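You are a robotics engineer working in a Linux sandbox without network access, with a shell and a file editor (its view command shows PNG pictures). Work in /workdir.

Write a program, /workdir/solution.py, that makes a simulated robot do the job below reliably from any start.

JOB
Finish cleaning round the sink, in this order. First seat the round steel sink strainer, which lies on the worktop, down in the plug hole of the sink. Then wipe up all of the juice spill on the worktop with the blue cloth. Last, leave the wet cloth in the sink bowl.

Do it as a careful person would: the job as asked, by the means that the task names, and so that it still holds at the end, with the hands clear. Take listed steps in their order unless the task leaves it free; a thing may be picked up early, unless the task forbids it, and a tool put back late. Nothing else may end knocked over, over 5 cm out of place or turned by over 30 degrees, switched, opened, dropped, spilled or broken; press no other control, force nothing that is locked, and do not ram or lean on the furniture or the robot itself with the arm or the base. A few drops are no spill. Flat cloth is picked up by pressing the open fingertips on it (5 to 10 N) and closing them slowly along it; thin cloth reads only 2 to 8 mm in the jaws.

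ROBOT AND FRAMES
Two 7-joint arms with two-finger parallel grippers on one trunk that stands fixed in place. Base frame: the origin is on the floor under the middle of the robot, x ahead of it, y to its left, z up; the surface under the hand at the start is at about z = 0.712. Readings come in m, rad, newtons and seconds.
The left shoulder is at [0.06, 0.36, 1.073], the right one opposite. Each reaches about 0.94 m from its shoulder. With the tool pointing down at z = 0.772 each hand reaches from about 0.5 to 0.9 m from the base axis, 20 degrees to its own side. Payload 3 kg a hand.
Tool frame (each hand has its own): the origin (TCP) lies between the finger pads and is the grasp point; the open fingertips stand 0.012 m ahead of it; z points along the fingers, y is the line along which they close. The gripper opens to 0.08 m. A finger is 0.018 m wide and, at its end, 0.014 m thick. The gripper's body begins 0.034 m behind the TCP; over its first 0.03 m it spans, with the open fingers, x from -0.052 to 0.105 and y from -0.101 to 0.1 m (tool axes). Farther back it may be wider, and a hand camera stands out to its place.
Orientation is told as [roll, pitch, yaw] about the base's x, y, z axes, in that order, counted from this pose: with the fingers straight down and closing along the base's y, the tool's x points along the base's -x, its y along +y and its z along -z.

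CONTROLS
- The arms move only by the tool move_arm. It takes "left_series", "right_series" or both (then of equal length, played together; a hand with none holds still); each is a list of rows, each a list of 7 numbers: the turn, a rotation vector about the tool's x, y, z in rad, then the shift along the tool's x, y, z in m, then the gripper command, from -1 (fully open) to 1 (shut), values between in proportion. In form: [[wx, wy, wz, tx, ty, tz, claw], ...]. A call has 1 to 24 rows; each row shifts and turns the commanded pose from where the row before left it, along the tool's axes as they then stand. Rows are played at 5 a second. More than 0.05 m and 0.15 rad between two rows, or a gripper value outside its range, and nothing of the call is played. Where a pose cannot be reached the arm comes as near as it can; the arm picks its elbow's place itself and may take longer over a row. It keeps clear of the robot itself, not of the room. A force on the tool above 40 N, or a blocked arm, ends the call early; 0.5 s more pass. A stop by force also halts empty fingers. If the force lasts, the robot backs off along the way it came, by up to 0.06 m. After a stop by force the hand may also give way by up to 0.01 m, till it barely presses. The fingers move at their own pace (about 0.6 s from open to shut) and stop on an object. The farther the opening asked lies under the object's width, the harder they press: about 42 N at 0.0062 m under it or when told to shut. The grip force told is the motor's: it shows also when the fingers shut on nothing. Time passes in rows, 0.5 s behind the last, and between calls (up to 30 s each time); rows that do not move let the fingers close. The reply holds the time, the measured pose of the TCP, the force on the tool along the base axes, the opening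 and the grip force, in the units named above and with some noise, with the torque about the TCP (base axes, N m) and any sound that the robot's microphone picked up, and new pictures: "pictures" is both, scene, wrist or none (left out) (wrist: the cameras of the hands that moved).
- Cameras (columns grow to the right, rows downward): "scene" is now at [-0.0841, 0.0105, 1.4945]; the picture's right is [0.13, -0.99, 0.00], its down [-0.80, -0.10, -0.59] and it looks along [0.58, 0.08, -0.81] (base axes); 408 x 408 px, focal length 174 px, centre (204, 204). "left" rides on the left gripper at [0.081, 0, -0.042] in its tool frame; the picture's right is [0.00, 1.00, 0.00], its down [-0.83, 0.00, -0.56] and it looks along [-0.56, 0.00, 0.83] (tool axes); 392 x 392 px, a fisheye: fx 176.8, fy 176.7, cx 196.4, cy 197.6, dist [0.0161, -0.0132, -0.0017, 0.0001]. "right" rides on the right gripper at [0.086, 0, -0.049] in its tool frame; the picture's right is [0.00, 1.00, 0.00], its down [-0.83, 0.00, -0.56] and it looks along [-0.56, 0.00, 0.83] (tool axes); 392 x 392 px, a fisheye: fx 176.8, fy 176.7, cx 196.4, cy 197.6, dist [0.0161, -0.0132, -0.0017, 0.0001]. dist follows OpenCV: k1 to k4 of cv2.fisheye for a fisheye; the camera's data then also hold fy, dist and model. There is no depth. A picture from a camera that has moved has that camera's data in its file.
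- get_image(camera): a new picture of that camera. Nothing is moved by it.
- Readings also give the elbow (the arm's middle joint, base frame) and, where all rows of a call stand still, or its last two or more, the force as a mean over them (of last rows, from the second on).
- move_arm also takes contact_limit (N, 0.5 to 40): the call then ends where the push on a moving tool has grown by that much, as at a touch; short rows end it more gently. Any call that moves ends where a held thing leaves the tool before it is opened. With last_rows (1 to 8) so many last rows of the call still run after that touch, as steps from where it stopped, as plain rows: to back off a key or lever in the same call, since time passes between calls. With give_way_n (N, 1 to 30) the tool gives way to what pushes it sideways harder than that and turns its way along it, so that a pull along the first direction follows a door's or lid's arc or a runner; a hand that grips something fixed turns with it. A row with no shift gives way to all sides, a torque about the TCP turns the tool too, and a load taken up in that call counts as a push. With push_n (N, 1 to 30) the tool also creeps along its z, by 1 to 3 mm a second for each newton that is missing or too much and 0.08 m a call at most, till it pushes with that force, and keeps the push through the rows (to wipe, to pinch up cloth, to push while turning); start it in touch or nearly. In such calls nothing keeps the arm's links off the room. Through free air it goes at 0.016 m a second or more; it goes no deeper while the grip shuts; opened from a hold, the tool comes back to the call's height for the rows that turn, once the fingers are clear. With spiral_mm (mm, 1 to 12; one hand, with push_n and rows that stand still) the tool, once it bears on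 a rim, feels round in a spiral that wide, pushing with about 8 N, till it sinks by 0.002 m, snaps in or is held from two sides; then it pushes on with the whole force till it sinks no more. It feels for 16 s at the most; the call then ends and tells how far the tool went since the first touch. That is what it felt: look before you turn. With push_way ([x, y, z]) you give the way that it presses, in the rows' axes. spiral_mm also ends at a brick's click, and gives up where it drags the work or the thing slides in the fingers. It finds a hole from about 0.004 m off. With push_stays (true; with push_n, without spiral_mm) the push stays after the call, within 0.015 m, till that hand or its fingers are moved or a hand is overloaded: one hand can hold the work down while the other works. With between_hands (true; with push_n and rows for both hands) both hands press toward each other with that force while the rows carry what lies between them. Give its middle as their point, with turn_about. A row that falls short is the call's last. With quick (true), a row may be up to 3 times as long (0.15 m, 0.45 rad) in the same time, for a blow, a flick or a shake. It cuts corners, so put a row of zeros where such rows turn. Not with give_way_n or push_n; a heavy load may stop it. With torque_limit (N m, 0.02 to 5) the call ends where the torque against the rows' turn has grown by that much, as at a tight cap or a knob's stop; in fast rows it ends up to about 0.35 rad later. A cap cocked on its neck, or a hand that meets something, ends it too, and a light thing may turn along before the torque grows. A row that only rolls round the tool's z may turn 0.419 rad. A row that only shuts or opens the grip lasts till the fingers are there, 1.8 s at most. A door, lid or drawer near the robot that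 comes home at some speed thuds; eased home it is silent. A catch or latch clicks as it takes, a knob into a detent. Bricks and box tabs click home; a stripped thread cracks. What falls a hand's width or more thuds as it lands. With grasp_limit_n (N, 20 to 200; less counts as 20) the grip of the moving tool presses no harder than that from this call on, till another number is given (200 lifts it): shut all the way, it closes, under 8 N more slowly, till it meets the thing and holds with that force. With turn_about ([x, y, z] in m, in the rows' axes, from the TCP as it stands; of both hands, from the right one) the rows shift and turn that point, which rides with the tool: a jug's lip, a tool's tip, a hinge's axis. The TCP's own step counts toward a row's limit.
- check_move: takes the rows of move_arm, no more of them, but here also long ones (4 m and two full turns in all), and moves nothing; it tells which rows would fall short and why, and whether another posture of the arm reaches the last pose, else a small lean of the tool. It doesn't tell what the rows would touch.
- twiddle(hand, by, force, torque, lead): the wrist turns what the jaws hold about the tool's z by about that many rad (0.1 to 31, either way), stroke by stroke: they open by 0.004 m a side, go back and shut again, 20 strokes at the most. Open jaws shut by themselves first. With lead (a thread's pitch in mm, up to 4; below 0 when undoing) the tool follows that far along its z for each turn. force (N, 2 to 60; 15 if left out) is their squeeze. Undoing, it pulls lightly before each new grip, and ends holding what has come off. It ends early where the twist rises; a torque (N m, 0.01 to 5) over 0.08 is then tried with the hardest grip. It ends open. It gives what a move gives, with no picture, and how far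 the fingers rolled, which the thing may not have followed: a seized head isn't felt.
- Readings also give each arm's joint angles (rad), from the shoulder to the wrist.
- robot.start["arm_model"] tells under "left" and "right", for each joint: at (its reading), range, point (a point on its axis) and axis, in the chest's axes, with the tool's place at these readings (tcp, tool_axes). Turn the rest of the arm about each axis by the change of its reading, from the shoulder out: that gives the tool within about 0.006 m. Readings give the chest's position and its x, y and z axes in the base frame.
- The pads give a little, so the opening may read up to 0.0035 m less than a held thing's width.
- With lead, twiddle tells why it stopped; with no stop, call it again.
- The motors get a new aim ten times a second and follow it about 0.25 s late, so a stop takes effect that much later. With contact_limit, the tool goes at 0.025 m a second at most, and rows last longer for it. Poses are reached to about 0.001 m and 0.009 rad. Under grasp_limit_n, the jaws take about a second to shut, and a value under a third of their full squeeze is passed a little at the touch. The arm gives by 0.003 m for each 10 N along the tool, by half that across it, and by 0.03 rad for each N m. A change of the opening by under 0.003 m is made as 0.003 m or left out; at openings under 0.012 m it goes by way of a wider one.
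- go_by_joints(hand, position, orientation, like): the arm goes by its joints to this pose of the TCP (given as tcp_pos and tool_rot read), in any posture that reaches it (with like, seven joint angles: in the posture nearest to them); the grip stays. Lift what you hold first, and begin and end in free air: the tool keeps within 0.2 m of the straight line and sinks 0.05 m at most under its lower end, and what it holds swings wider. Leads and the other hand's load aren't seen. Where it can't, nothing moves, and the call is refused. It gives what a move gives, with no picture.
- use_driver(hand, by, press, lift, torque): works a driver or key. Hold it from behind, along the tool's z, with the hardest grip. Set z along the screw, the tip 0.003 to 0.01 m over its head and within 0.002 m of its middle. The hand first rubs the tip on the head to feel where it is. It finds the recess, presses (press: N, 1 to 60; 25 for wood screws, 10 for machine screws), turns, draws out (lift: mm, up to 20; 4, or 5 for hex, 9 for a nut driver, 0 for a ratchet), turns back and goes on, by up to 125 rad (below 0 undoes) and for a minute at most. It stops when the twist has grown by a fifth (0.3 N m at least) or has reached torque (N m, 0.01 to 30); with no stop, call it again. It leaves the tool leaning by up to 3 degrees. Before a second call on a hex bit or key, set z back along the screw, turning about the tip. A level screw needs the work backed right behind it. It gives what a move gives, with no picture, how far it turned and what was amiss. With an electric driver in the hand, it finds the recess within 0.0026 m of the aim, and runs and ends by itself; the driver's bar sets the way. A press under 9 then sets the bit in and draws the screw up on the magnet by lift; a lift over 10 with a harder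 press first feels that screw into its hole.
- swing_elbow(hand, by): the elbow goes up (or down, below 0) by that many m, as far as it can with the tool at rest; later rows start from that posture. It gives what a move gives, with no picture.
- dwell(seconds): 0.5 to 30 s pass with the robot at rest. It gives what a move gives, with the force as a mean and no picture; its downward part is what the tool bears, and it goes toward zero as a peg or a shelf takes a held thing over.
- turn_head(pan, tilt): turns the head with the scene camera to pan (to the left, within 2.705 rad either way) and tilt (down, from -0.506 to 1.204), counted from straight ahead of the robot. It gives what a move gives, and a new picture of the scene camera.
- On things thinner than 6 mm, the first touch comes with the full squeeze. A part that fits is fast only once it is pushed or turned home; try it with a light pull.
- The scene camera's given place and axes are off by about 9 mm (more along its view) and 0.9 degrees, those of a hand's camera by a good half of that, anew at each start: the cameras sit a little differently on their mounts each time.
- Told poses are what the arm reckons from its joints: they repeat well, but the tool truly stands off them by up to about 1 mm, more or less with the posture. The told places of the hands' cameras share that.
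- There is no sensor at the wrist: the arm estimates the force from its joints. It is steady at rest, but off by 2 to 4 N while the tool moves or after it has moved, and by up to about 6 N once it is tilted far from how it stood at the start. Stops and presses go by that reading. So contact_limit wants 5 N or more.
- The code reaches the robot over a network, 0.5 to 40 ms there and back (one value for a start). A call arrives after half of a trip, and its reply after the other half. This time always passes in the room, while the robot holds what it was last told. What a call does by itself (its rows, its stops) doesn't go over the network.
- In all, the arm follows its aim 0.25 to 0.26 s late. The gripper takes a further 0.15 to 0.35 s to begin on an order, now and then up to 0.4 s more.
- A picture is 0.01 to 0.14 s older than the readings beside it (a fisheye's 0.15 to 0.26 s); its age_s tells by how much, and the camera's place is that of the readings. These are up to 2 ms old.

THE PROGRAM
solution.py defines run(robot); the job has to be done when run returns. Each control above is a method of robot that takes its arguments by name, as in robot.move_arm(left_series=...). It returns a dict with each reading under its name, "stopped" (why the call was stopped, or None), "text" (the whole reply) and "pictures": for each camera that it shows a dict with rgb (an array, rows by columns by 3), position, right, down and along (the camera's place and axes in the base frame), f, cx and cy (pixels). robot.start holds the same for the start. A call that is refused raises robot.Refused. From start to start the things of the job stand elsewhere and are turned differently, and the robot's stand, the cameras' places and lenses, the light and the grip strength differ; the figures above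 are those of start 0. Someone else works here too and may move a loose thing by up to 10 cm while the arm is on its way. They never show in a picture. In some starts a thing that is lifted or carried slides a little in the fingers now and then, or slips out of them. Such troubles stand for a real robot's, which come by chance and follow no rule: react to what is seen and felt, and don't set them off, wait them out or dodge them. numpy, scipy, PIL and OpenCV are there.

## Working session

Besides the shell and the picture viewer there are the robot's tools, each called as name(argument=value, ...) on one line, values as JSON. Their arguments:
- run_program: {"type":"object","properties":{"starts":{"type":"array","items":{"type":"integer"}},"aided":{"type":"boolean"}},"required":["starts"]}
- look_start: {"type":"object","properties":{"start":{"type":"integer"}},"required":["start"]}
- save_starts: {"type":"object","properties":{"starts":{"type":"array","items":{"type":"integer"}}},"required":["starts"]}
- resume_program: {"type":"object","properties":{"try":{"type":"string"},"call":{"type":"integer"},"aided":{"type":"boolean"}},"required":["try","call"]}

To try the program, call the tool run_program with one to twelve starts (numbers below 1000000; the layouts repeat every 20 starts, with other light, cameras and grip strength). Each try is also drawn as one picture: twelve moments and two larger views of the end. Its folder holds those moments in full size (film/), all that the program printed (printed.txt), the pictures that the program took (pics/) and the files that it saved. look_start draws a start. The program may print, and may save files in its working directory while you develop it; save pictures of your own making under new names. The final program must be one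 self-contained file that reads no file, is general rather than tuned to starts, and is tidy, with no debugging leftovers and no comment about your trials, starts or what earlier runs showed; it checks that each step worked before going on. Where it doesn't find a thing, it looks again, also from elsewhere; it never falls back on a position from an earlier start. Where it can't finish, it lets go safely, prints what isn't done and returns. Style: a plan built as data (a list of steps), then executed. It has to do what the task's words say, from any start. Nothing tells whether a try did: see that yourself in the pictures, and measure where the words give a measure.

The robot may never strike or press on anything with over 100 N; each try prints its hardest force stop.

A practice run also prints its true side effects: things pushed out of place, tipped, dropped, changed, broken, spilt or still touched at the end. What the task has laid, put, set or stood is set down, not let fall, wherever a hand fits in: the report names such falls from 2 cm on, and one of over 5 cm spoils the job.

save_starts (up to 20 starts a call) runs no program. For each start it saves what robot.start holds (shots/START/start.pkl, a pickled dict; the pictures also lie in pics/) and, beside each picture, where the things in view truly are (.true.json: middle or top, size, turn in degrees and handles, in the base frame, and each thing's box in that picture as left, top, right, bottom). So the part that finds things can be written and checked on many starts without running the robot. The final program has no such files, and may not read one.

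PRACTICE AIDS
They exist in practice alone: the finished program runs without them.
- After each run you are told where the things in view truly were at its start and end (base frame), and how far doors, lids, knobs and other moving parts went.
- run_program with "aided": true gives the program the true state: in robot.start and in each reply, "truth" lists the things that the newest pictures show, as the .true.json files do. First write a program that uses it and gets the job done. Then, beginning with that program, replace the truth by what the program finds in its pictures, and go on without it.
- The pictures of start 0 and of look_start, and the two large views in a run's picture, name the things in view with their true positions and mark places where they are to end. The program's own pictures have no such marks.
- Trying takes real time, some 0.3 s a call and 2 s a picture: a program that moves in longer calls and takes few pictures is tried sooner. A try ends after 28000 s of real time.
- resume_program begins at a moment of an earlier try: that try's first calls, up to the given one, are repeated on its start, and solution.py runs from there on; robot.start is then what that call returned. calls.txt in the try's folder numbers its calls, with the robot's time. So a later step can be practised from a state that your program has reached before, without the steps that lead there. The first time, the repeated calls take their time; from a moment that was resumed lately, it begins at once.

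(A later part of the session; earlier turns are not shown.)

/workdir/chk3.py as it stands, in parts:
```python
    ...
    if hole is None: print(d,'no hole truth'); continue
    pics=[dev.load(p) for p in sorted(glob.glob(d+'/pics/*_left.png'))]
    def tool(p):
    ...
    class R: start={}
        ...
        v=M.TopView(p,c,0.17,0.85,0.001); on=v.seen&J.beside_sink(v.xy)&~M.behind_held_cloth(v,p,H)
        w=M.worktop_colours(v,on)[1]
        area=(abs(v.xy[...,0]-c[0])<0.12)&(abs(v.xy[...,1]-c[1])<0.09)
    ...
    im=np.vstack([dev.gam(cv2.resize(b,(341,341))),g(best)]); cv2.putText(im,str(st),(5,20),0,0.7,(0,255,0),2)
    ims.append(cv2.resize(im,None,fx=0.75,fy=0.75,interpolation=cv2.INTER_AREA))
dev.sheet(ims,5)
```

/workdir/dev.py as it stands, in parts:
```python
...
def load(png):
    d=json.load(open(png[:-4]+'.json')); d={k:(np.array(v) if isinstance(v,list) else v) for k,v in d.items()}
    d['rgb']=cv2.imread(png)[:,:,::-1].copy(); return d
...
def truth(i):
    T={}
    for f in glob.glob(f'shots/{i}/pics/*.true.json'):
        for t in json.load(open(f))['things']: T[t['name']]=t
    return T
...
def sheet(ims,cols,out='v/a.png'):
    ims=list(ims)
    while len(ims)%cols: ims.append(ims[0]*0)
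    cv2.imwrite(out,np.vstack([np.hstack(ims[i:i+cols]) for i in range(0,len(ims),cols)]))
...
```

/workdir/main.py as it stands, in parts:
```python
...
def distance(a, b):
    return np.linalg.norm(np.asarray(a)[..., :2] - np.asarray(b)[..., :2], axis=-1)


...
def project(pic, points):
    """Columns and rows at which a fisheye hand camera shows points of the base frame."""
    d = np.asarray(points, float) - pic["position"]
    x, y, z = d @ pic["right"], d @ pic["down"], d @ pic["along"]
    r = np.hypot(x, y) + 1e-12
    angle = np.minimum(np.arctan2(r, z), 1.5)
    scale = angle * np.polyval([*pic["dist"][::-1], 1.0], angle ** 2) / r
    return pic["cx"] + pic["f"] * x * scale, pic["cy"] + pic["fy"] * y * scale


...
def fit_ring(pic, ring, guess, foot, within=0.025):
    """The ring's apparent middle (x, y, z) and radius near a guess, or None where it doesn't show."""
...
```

run_program(starts=[3010,3111,3212,3313,3414,3515,3616,3717,3818,3919])

```text
start 3010: the program ran to its end; ended at 134 s after 80 calls; force stops 0; side effects: none; picture: runs/020_start3010/film.png
truly, at the start (base frame, m): sink strainer middle [0.375, 0.278, 0.865], turned -23.0 degrees; plug hole top [0.658, -0.15, 0.682], turned -90.0 degrees; blue cloth middle [0.394, -0.003, 0.856], its own corners [[0.345, 0.11, 0.851], [0.347, 0.092, 0.86], [0.361, 0.107, 0.857], [0.359, 0.102, 0.855]], 27% lying open; sink bowl top [0.675, -0.117, 0.712], turned -90.0 degrees; tap spout middle [0.829, -0.318, 1.123], turned to 0.0 degrees (shut 0.0, open 100.0); tap lever middle [0.82, -0.351, 0.944], turned to -0.0 degrees (shut 0.0, open 24.0); tissue middle [0.942, 0.271, 0.955], its own corners [[0.916, 0.339, 0.929], [0.945, 0.233, 0.927], [0.934, 0.216, 1.025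], [0.955, 0.336, 0.972]], 24% lying open; tissue box lid middle [0.942, 0.268, 0.954], turned -91.0 degrees
truly, at the end (base frame, m): sink strainer middle [0.657, -0.151, 0.697], turned -61.0 degrees; plug hole top [0.658, -0.15, 0.682], turned -90.0 degrees; blue cloth middle [0.633, -0.057, 0.73], its own corners [[0.583, -0.097, 0.71], [0.581, -0.074, 0.71], [0.582, -0.083, 0.717], [0.596, -0.089, 0.712]], 17% lying open; sink bowl top [0.675, -0.117, 0.712], turned -90.0 degrees
truly, parts that move: tap spout turns from 0 (shut) to 100 (open) degrees: 0 at the start, 0 to 0 on the way, 0 at the end; tap lever turns from 0 (shut) to 24 (open) degrees: -0 at the start, -0 to -0 on the way, -0 at the end
Done: the strainer is seated, the spill is wiped up and the cloth lies in the bowl.

start 3111: the program ran to its end; ended at 169 s after 106 calls; force stops 0; side effects: none; picture: runs/020_start3111/film.png
truly, at the start (base frame, m): sink strainer middle [0.459, 0.553, 0.865], turned -33.0 degrees; plug hole top [0.658, -0.15, 0.682], turned -90.0 degrees; blue cloth middle [0.394, -0.003, 0.856], its own corners [[0.345, 0.11, 0.851], [0.347, 0.092, 0.86], [0.361, 0.107, 0.857], [0.359, 0.102, 0.855]], 27% lying open; sink bowl top [0.676, -0.117, 0.712], turned -90.0 degrees; tap spout middle [0.829, -0.318, 1.123], turned to 0.0 degrees (shut 0.0, open 100.0); tissue middle [0.942, 0.271, 0.955], its own corners [[0.916, 0.339, 0.929], [0.945, 0.233, 0.927], [0.934, 0.216, 1.025], [0.955, 0.336, 0.972]], 24% lying open; tissue box lid middle [0.942, 0.268, 0.954], turned -90.0 degrees; tap lever middle [0.82, -0.351, 0.944], turned to -0.0 degrees (shut 0.0, open 24.0)
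truly, at the end (base frame, m): sink strainer middle [0.658, -0.151, 0.697], turned -68.0 degrees; plug hole top [0.658, -0.15, 0.682], turned -90.0 degrees; blue cloth middle [0.624, -0.051, 0.731], its own corners [[0.592, -0.099, 0.71], [0.556, -0.078, 0.714], [0.557, -0.071, 0.711], [0.601, -0.087, 0.712]], 16% lying open; sink bowl top [0.676, -0.117, 0.712], turned -90.0 degrees
truly, parts that move: tap spout turns from 0 (shut) to 100 (open) degrees: 0 at the start, 0 to 0 on the way, 0 at the end; tap lever turns from 0 (shut) to 24 (open) degrees: -0 at the start, -0 to -0 on the way, -0 at the end
Done: the strainer is seated, the spill is wiped up and the cloth lies in the bowl.

start 3212: the program ran to its end; ended at 159 s after 103 calls; force stops 0; side effects: none; picture: runs/020_start3212/film.png
truly, at the start (base frame, m): sink strainer middle [0.399, 0.396, 0.865], turned 139.0 degrees; plug hole top [0.658, -0.15, 0.682], turned -90.0 degrees; blue cloth middle [0.394, -0.003, 0.856], its own corners [[0.345, 0.11, 0.851], [0.347, 0.092, 0.86], [0.361, 0.107, 0.857], [0.359, 0.102, 0.855]], 27% lying open; sink bowl top [0.675, -0.117, 0.712], turned -90.0 degrees; tap spout middle [0.829, -0.318, 1.123], turned to 0.0 degrees (shut 0.0, open 100.0); tissue middle [0.942, 0.271, 0.955], its own corners [[0.916, 0.339, 0.929], [0.945, 0.233, 0.927], [0.934, 0.216, 1.025], [0.955, 0.336, 0.972]], 24% lying open; tissue box lid middle [0.942, 0.268, 0.954], turned -91.0 degrees; tap lever middle [0.82, -0.351, 0.944], turned to -0.0 degrees (shut 0.0, open 24.0)
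truly, at the end (base frame, m): sink strainer middle [0.657, -0.15, 0.697], turned 105.0 degrees; plug hole top [0.658, -0.15, 0.682], turned -90.0 degrees; blue cloth middle [0.615, -0.051, 0.729], its own corners [[0.595, -0.099, 0.71], [0.516, -0.052, 0.713], [0.589, -0.079, 0.71], [0.6, -0.085, 0.712]], 19% lying open; sink bowl top [0.675, -0.117, 0.712], turned -90.0 degrees
truly, parts that move: tap spout turns from 0 (shut) to 100 (open) degrees: 0 at the start, 0 to 0 on the way, 0 at the end; tap lever turns from 0 (shut) to 24 (open) degrees: -0 at the start, -0 to -0 on the way, -0 at the end
Done: the strainer is seated, the spill is wiped up and the cloth lies in the bowl.

start 3313: the program ran to its end; ended at 181 s after 115 calls; force stops 0; side effects: none; picture: runs/020_start3313/film.png
truly, at the start (base frame, m): sink strainer middle [0.32, 0.46, 0.865], turned -94.0 degrees; plug hole top [0.608, -0.25, 0.682], turned -90.0 degrees; blue cloth middle [0.344, -0.103, 0.856], its own corners [[0.295, 0.01, 0.851], [0.297, -0.008, 0.86], [0.311, 0.007, 0.857], [0.309, 0.002, 0.855]], 27% lying open; sink bowl top [0.626, -0.217, 0.712], turned -90.0 degrees; tap spout middle [0.779, -0.418, 1.123], turned to 0.0 degrees (shut 0.0, open 100.0); tap lever middle [0.77, -0.451, 0.944], turned to -0.0 degrees (shut 0.0, open 24.0); tissue middle [0.892, 0.171, 0.955], its own corners [[0.866, 0.239, 0.929], [0.895, 0.133, 0.927], [0.884, 0.116, 1.025], [0.905, 0.236, 0.972]], 24% lying open; tissue box lid middle [0.892, 0.168, 0.954], turned -90.0 degrees; tissue box middle [0.892, 0.168, 0.903], turned -90.0 degrees
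truly, at the end (base frame, m): sink strainer middle [0.608, -0.25, 0.697], turned -129.0 degrees; plug hole top [0.608, -0.25, 0.682], turned -90.0 degrees; blue cloth middle [0.572, -0.152, 0.729], its own corners [[0.541, -0.197, 0.71], [0.472, -0.154, 0.713], [0.547, -0.174, 0.71], [0.55, -0.172, 0.712]], 20% lying open; sink bowl top [0.626, -0.217, 0.712], turned -90.0 degrees; sponge middle [0.655, 0.795, 0.866]; tap spout middle [0.779, -0.418, 1.123], turned to 0.0 degrees (shut 0.0, open 100.0); tap lever middle [0.77, -0.451, 0.944], turned to -0.0 degrees (shut 0.0, open 24.0); sink plug middle [0.61, 0.93, 0.873], turned -90.0 degrees
truly, parts that move: tap spout turns from 0 (shut) to 100 (open) degrees: 0 at the start, 0 to 0 on the way, 0 at the end; tap lever turns from 0 (shut) to 24 (open) degrees: -0 at the start, -0 to -0 on the way, -0 at the end
Done: the strainer is seated, the spill is wiped up and the cloth lies in the bowl.

start 3414: the program ran to its end; ended at 161 s after 103 calls; force stops 0; side effects: none; picture: runs/020_start3414/film.png
truly, at the start (base frame, m): sink strainer middle [0.599, 0.304, 0.865], turned 29.0 degrees; plug hole top [0.658, -0.2, 0.682], turned -90.0 degrees; blue cloth middle [0.394, -0.053, 0.856], its own corners [[0.345, 0.06, 0.851], [0.347, 0.042, 0.86], [0.361, 0.057, 0.857], [0.359, 0.052, 0.855]], 27% lying open; sink bowl top [0.675, -0.167, 0.712], turned -90.0 degrees; tap spout middle [0.829, -0.368, 1.123], turned to 0.0 degrees (shut 0.0, open 100.0); tap lever middle [0.82, -0.401, 0.944], turned to -0.0 degrees (shut 0.0, open 24.0)
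truly, at the end (base frame, m): sink strainer middle [0.658, -0.199, 0.697], turned -2.0 degrees; plug hole top [0.658, -0.2, 0.682], turned -90.0 degrees; blue cloth middle [0.633, -0.105, 0.729], its own corners [[0.591, -0.146, 0.71], [0.55, -0.12, 0.712], [0.588, -0.133, 0.712], [0.599, -0.138, 0.712]], 17% lying open; sink bowl top [0.675, -0.167, 0.712], turned -90.0 degrees; sponge middle [0.705, 0.845, 0.866]; tap spout middle [0.829, -0.368, 1.123], turned to 0.0 degrees (shut 0.0, open 100.0); tap lever middle [0.82, -0.401, 0.944], turned to -0.0 degrees (shut 0.0, open 24.0)
truly, parts that move: tap spout turns from 0 (shut) to 100 (open) degrees: 0 at the start, 0 to 0 on the way, 0 at the end; tap lever turns from 0 (shut) to 24 (open) degrees: -0 at the start, -0 to -0 on the way, -0 at the end
Done: the strainer is seated, the spill is wiped up and the cloth lies in the bowl.

start 3515: the program ran to its end; ended at 166 s after 103 calls; force stops 0; side effects: none; picture: runs/020_start3515/film.png
truly, at the start (base frame, m): sink strainer middle [0.442, 0.309, 0.865], turned 78.0 degrees; plug hole top [0.608, -0.25, 0.682], turned -90.0 degrees; blue cloth middle [0.344, -0.103, 0.856], its own corners [[0.295, 0.01, 0.851], [0.297, -0.008, 0.86], [0.311, 0.007, 0.857], [0.309, 0.002, 0.855]], 27% lying open; sink bowl top [0.626, -0.217, 0.712], turned -90.0 degrees; tissue middle [0.892, 0.171, 0.955], its own corners [[0.866, 0.239, 0.929], [0.895, 0.133, 0.927], [0.884, 0.116, 1.025], [0.905, 0.236, 0.972]], 24% lying open; tissue box lid middle [0.892, 0.168, 0.954], turned -90.0 degrees; tissue box middle [0.892, 0.168, 0.903], turned -90.0 degrees; tap spout middle [0.779, -0.418, 1.123], turned to 0.0 degrees (shut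 0.0, open 100.0); tap lever middle [0.77, -0.451, 0.944], turned to -0.0 degrees (shut 0.0, open 24.0)
truly, at the end (base frame, m): sink strainer middle [0.607, -0.251, 0.697], turned 44.0 degrees; plug hole top [0.608, -0.25, 0.682], turned -90.0 degrees; blue cloth middle [0.567, -0.151, 0.728], its own corners [[0.538, -0.195, 0.711], [0.463, -0.133, 0.721], [0.542, -0.181, 0.713], [0.545, -0.184, 0.713]], 19% lying open; sink bowl top [0.626, -0.217, 0.712], turned -90.0 degrees; sponge middle [0.655, 0.795, 0.866]; tap spout middle [0.779, -0.418, 1.123], turned to 0.0 degrees (shut 0.0, open 100.0); tap lever middle [0.77, -0.451, 0.944], turned to -0.0 degrees (shut 0.0, open 24.0); sink plug middle [0.61, 0.93, 0.873], turned -90.0 degrees
truly, parts that move: tap spout turns from 0 (shut) to 100 (open) degrees: 0 at the start, 0 to 0 on the way, 0 at the end; tap lever turns from 0 (shut) to 24 (open) degrees: -0 at the start, -0 to -0 on the way, -0 at the end
Done: the strainer is seated, the spill is wiped up and the cloth lies in the bowl.

start 3616: the program ran to its end; ended at 224 s after 162 calls; force stops 0; side effects: none; picture: runs/020_start3616/film.png
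truly, at the start (base frame, m): sink strainer middle [0.591, 0.481, 0.865], turned 99.0 degrees; plug hole top [0.658, -0.2, 0.682], turned -90.0 degrees; blue cloth middle [0.394, -0.053, 0.856], its own corners [[0.345, 0.06, 0.851], [0.347, 0.042, 0.86], [0.361, 0.057, 0.857], [0.359, 0.052, 0.855]], 27% lying open; sink bowl top [0.675, -0.167, 0.712], turned -90.0 degrees; tap spout middle [0.829, -0.368, 1.123], turned to 0.0 degrees (shut 0.0, open 100.0); tap lever middle [0.82, -0.401, 0.944], turned to -0.0 degrees (shut 0.0, open 24.0); tissue middle [0.942, 0.221, 0.955], its own corners [[0.916, 0.289, 0.929], [0.945, 0.183, 0.927], [0.934, 0.166, 1.025], [0.955, 0.286, 0.972]], 24% lying open; tissue box lid middle [0.942, 0.218, 0.954], turned -91.0 degrees; tissue box middle [0.942, 0.218, 0.903], turned -91.0 degrees
truly, at the end (base frame, m): sink strainer middle [0.659, -0.201, 0.697], turned 71.0 degrees; plug hole top [0.658, -0.2, 0.682], turned -90.0 degrees; blue cloth middle [0.627, -0.102, 0.731], its own corners [[0.596, -0.151, 0.71], [0.552, -0.125, 0.713], [0.552, -0.108, 0.712], [0.604, -0.14, 0.713]], 17% lying open; sink bowl top [0.675, -0.167, 0.712], turned -90.0 degrees; sponge middle [0.705, 0.845, 0.866]; tap spout middle [0.829, -0.368, 1.123], turned to 0.0 degrees (shut 0.0, open 100.0); tap lever middle [0.82, -0.401, 0.944], turned to -0.0 degrees (shut 0.0, open 24.0)
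truly, parts that move: tap spout turns from 0 (shut) to 100 (open) degrees: 0 at the start, 0 to 0 on the way, 0 at the end; tap lever turns from 0 (shut) to 24 (open) degrees: -0 at the start, -0 to -0 on the way, -0 at the end
bring the strainer within the right hand's reach: stopped in row 1 (left hand): the held thing left the tool; the commanded pose is now the measured one
bring the strainer within the right hand's reach: the strainer has moved
bring the strainer within the right hand's reach: stopped in row 8 (left hand): the held thing left the tool; the commanded pose is now the measured one
Done: the strainer is seated, the spill is wiped up and the cloth lies in the bowl.

start 3717: the program ran to its end; ended at 159 s after 103 calls; force stops 0; side effects: none; picture: runs/020_start3717/film.png
truly, at the start (base frame, m): sink strainer middle [0.482, 0.388, 0.865], turned -14.0 degrees; plug hole top [0.608, -0.15, 0.682], turned -90.0 degrees; blue cloth middle [0.344, -0.003, 0.856], its own corners [[0.295, 0.11, 0.851], [0.297, 0.092, 0.86], [0.311, 0.107, 0.857], [0.309, 0.102, 0.855]], 27% lying open; sink bowl top [0.625, -0.117, 0.712], turned -90.0 degrees; tap spout middle [0.779, -0.318, 1.123], turned to 0.0 degrees (shut 0.0, open 100.0); tap lever middle [0.77, -0.351, 0.944], turned to -0.0 degrees (shut 0.0, open 24.0); tissue middle [0.892, 0.271, 0.955], its own corners [[0.866, 0.339, 0.929], [0.895, 0.233, 0.927], [0.884, 0.216, 1.025], [0.905, 0.336, 0.972]], 24% lying open; tissue box lid middle [0.892, 0.268, 0.954], turned -91.0 degrees
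truly, at the end (base frame, m): sink strainer middle [0.608, -0.15, 0.697], turned -49.0 degrees; plug hole top [0.608, -0.15, 0.682], turned -90.0 degrees; blue cloth middle [0.574, -0.052, 0.73], its own corners [[0.545, -0.097, 0.71], [0.495, -0.068, 0.715], [0.496, -0.051, 0.713], [0.555, -0.087, 0.713]], 17% lying open; sink bowl top [0.625, -0.117, 0.712], turned -90.0 degrees; tap lever middle [0.77, -0.351, 0.944], turned to -0.0 degrees (shut 0.0, open 24.0); tap spout middle [0.779, -0.318, 1.123], turned to 0.0 degrees (shut 0.0, open 100.0); sponge middle [0.655, 0.895, 0.866]
truly, parts that move: tap spout turns from 0 (shut) to 100 (open) degrees: 0 at the start, 0 to 0 on the way, 0 at the end; tap lever turns from 0 (shut) to 24 (open) degrees: -0 at the start, -0 to -0 on the way, -0 at the end
Done: the strainer is seated, the spill is wiped up and the cloth lies in the bowl.

start 3818: the program ran to its end; ended at 134 s after 80 calls; force stops 0; side effects: none; picture: runs/020_start3818/film.png
truly, at the start (base frame, m): sink strainer middle [0.459, 0.17, 0.865], turned 36.0 degrees; plug hole top [0.708, -0.15, 0.682], turned -90.0 degrees; blue cloth middle [0.444, -0.003, 0.856], its own corners [[0.395, 0.11, 0.851], [0.397, 0.092, 0.86], [0.411, 0.107, 0.857], [0.409, 0.102, 0.855]], 27% lying open; sink bowl top [0.725, -0.117, 0.712], turned -90.0 degrees; tap spout middle [0.879, -0.318, 1.123], turned to 0.0 degrees (shut 0.0, open 100.0); tap lever middle [0.87, -0.351, 0.944], turned to -0.0 degrees (shut 0.0, open 24.0); tissue box lid middle [0.992, 0.268, 0.954], turned -91.0 degrees; tissue middle [0.992, 0.271, 0.955], its own corners [[0.966, 0.339, 0.929], [0.995, 0.233, 0.927], [0.984, 0.216, 1.025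], [1.005, 0.336, 0.972]], 24% lying open
truly, at the end (base frame, m): sink strainer middle [0.707, -0.149, 0.697], turned 4.0 degrees; plug hole top [0.708, -0.15, 0.682], turned -90.0 degrees; blue cloth middle [0.68, -0.056, 0.73], its own corners [[0.634, -0.101, 0.711], [0.595, -0.058, 0.712], [0.639, -0.084, 0.715], [0.643, -0.088, 0.713]], 17% lying open; sink bowl top [0.725, -0.117, 0.712], turned -90.0 degrees
truly, parts that move: tap spout turns from 0 (shut) to 100 (open) degrees: 0 at the start, 0 to 0 on the way, 0 at the end; tap lever turns from 0 (shut) to 24 (open) degrees: -0 at the start, -0 to -0 on the way, -0 at the end
Done: the strainer is seated, the spill is wiped up and the cloth lies in the bowl.

start 3919: the program ran to its end; ended at 183 s after 120 calls; force stops 0; side effects: none; picture: runs/020_start3919/film.png
truly, at the start (base frame, m): sink strainer middle [0.483, 0.331, 0.865], turned -114.0 degrees; plug hole top [0.658, -0.15, 0.682], turned -90.0 degrees; blue cloth middle [0.394, -0.003, 0.856], its own corners [[0.345, 0.11, 0.851], [0.347, 0.092, 0.86], [0.361, 0.107, 0.857], [0.359, 0.102, 0.855]], 27% lying open; sink bowl top [0.675, -0.117, 0.712], turned -90.0 degrees; tap spout middle [0.829, -0.318, 1.123], turned to 0.0 degrees (shut 0.0, open 100.0); tap lever middle [0.82, -0.351, 0.944], turned to -0.0 degrees (shut 0.0, open 24.0); tissue middle [0.942, 0.271, 0.955], its own corners [[0.916, 0.339, 0.929], [0.945, 0.233, 0.927], [0.934, 0.216, 1.025], [0.955, 0.336, 0.972]], 24% lying open; tissue box lid middle [0.942, 0.268, 0.954], turned -91.0 degrees
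truly, at the end (base frame, m): sink strainer middle [0.659, -0.15, 0.697], turned -142.0 degrees; plug hole top [0.658, -0.15, 0.682], turned -90.0 degrees; blue cloth middle [0.616, -0.048, 0.728], its own corners [[0.592, -0.095, 0.71], [0.512, -0.041, 0.713], [0.595, -0.08, 0.712], [0.601, -0.085, 0.712]], 19% lying open; sink bowl top [0.675, -0.117, 0.712], turned -90.0 degrees; sponge middle [0.705, 0.895, 0.866]
truly, parts that move: tap spout turns from 0 (shut) to 100 (open) degrees: 0 at the start, 0 to 0 on the way, 0 at the end; tap lever turns from 0 (shut) to 24 (open) degrees: -0 at the start, -0 to -0 on the way, -0 at the end
bring the strainer within the right hand's reach: no round edge shows under the hand
Done: the strainer is seated, the spill is wiped up and the cloth lies in the bowl.
```

```bash
cd /workdir && sed -i 's/w=M.worktop_colours(v,on)\[1\]$/w=M.worktop_colours(v,on)[1]; w=np.where(v.glints(),0,w)/; s/fx=0.75,fy=0.75/fx=0.45,fy=0.45/; s/dev.sheet(ims,5)/dev.sheet(ims,10)/' chk3.py && python3 chk3.py 'runs/019_start*' 'runs/020_start*' && cp v/a.png v/resid.png && cat > t13.py <<'EOF'
import glob,numpy as np,cv2,dev,main as M
ims=[]
for d in sorted(glob.glob('runs/019_start*')+glob.glob('runs/020_start*')):
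    st=int(d.split('start')[-1]); hole=np.array(dev.truth(st%20)['plug hole']['top'])
    pic=dev.load(sorted(glob.glob(d+'/pics/*_left.png'))[-1])
    im=dev.gam(dev.top(pic,hole[:2]+(-0.02,0.05),0.19,0.712,0.0015,0)); cv2.putText(im,str(st),(5,20),0,0.6,(0,255,0),2); ims.append(im)
dev.sheet(ims,5,'v/end.png')
def tool(p):
    x=-0.83*p['down']-0.56*p['along']; z=-0.56*p['down']+0.83*p['along']; R=np.stack([x/np.linalg.norm(x),p['right'],z/np.linalg.norm(z)],1)
    return p['position']-R@np.array([0.081,0,-0.042])
ims=[]
for st in (2000,2606,2808,2909,3616,3919):
    d=glob.glob(f'runs/0[12][90]_start{st}')[0]
    P=sorted(glob.glob(d+'/pics/*_left.png')+glob.glob(d+'/pics/*_right.png'))
    for p in P:
        pic=dev.load(p); t=tool(pic)
        if 0.9<t[2]<0.955 and t[1]>0.05:
            f=M.fit_ring(pic,M.RIM,t,0.85)
            if f is None or M.distance(f[0],t)>0.02:
                im=dev.gam(dev.top(pic,t[:2],0.15,0.874,0.001,0)); cv2.drawMarker(im,(150,150),(0,0,255)); cv2.putText(im,'%d %s'%(st,p.split('/')[-1][:-4]),(5,20),0,0.6,(0,255,0),2); ims.append(im)
dev.sheet(ims,4,'v/moved.png')
EOF
python3 t13.py; cmp main.py solution.py && echo same; grep -nE "open\(|pickle|truth|import " solution.py | grep -v "hand.open\|self.open\|def open"
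```

```text
runs/019_start2000 strips 2 cover 0.99 warm before 0.59 after [0.027 0.015]
runs/019_start2101 strips 2 cover 1.00 warm before 0.56 after [0.029 0.024]
runs/019_start2202 strips 2 cover 1.00 warm before 0.57 after [0.027 0.03 ]
runs/019_start2303 strips 2 cover 1.00 warm before 0.58 after [0.029 0.021]
runs/019_start2404 strips 2 cover 1.00 warm before 0.56 after [0.022 0.027]
runs/019_start2505 strips 2 cover 1.00 warm before 0.56 after [0.02 0.02]
runs/019_start2606 strips 2 cover 1.00 warm before 0.55 after [0.022 0.021]
runs/019_start2707 strips 2 cover 0.99 warm before 0.56 after [0.022 0.018]
runs/019_start2808 strips 2 cover 1.00 warm before 0.56 after [0.019 0.019]
runs/019_start2909 strips 2 cover 1.00 warm before 0.55 after [0.02  0.015]
runs/020_start3010 strips 2 cover 1.00 warm before 0.57 after [0.024 0.019]
runs/020_start3111 strips 2 cover 1.00 warm before 0.57 after [0.025 0.016]
runs/020_start3212 strips 2 cover 1.00 warm before 0.58 after [0.026 0.019]
runs/020_start3313 strips 2 cover 1.00 warm before 0.54 after [0.023 0.017]
runs/020_start3414 strips 2 cover 1.00 warm before 0.57 after [0.022 0.015]
runs/020_start3515 strips 2 cover 0.99 warm before 0.54 after [0.023 0.02 ]
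runs/020_start3616 strips 2 cover 0.99 warm before 0.56 after [0.036 0.017]
runs/020_start3717 strips 2 cover 1.00 warm before 0.56 after [0.027 0.015]
runs/020_start3818 strips 2 cover 1.00 warm before 0.56 after [0.026 0.025]
runs/020_start3919 strips 2 cover 1.00 warm before 0.56 after [0.026 0.021]
same
7:from collections import Counter, namedtuple
8:from functools import partial
10:import cv2
11:import numpy as np
12:from scipy.ndimage import gaussian_filter1d, map_coordinates
13:from scipy.optimize import minimize
14:from scipy.spatial.transform import Rotation
```

View /workdir/v/resid.png

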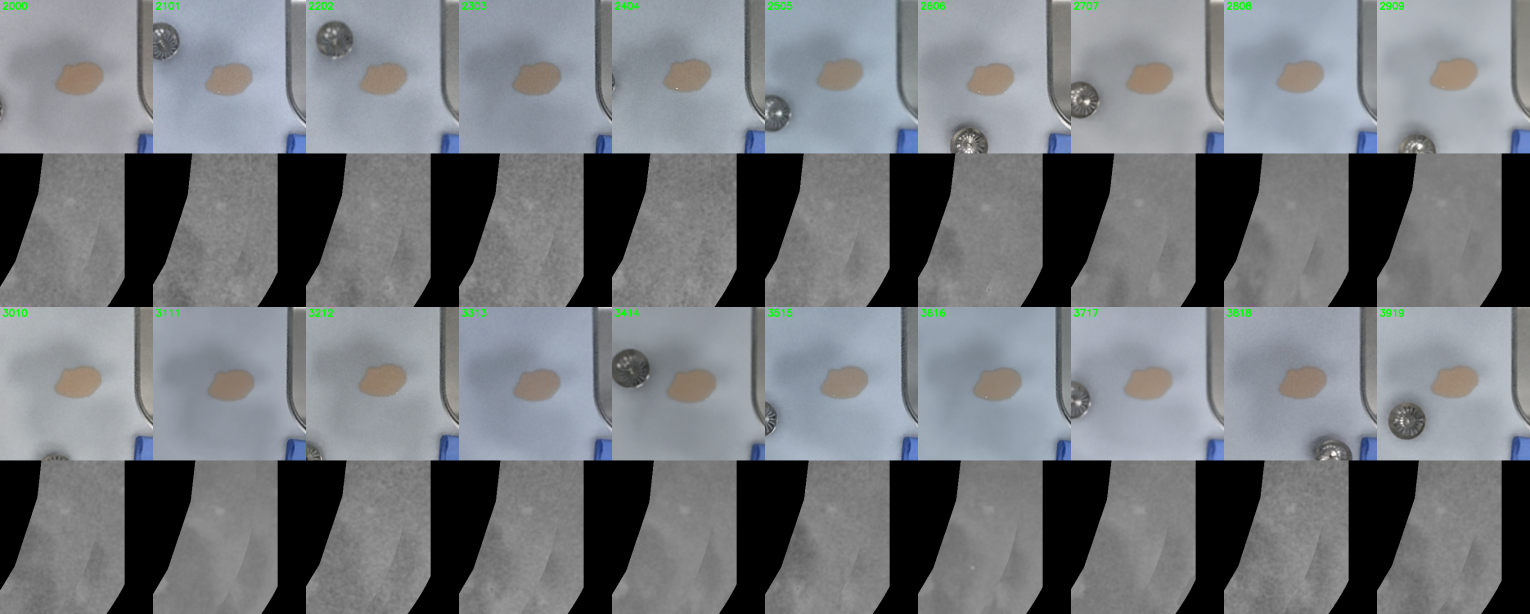

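View /workdir/v/end.png

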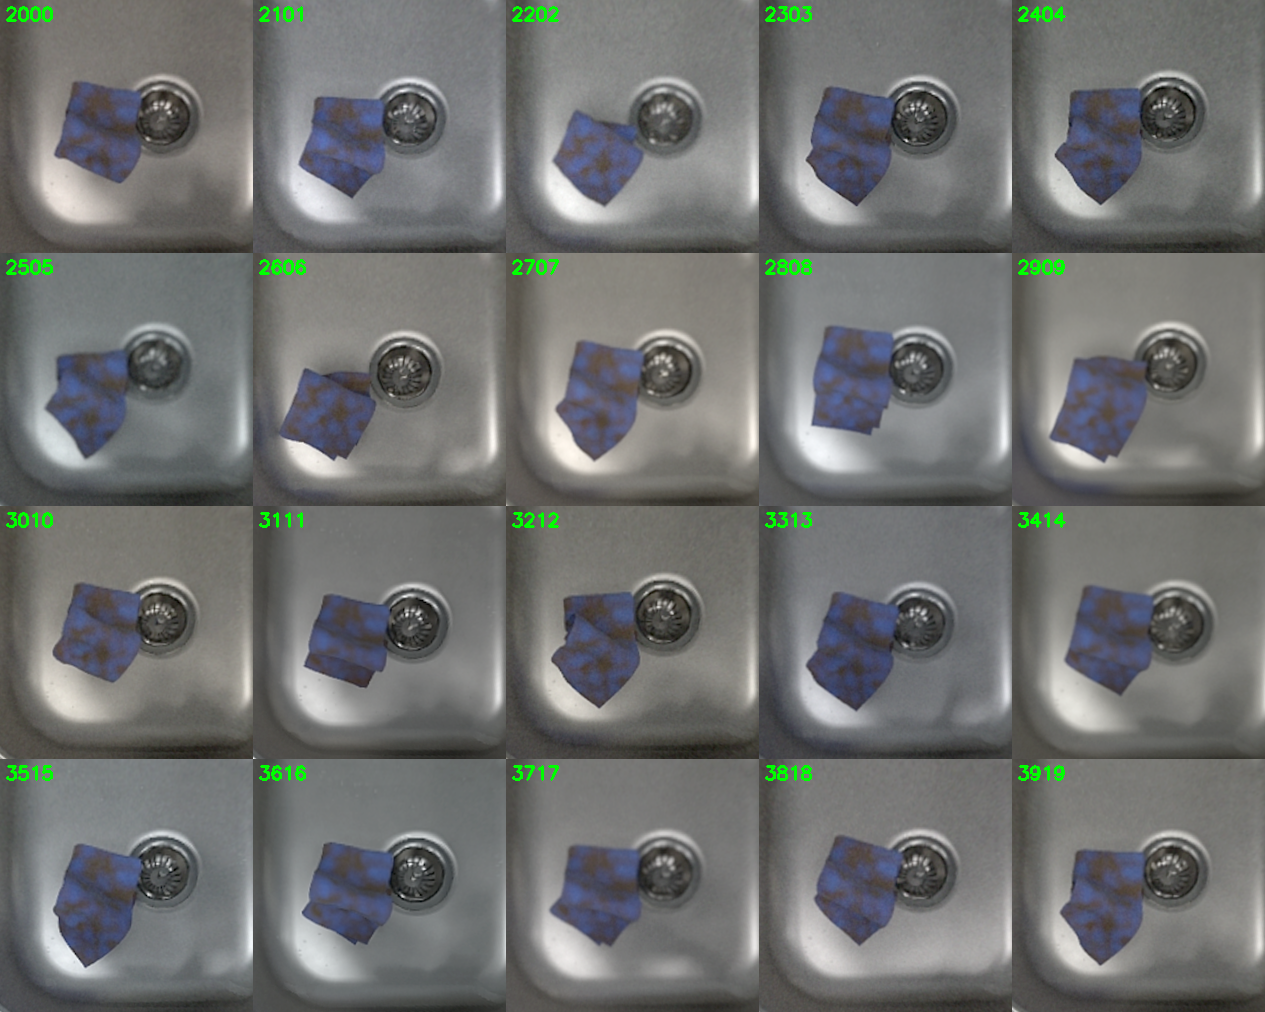

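View /workdir/v/moved.png

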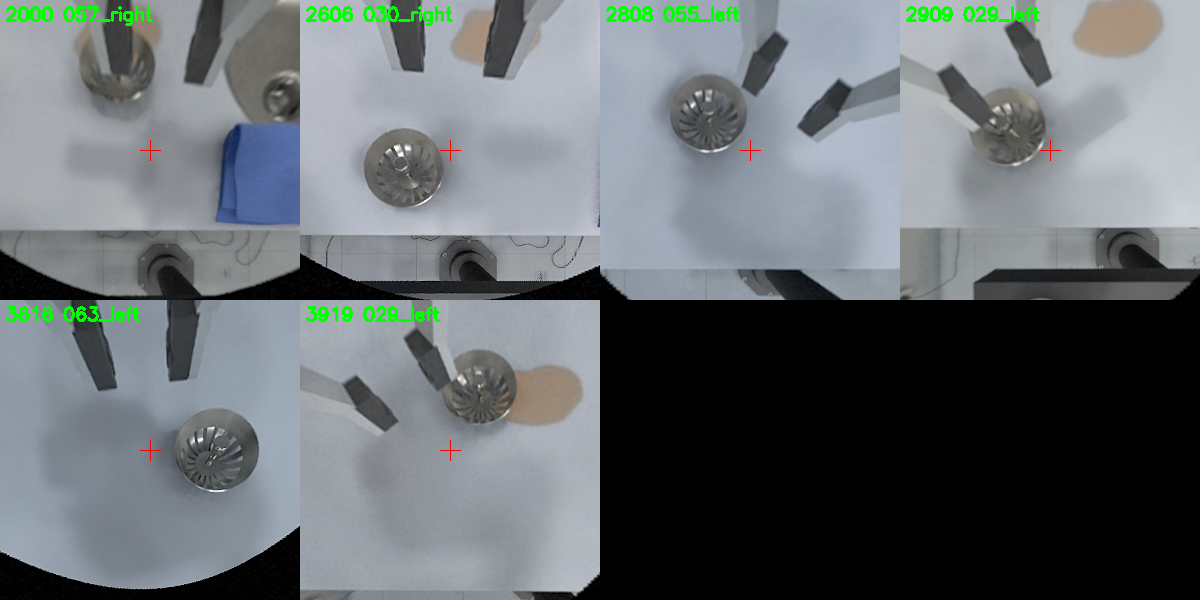

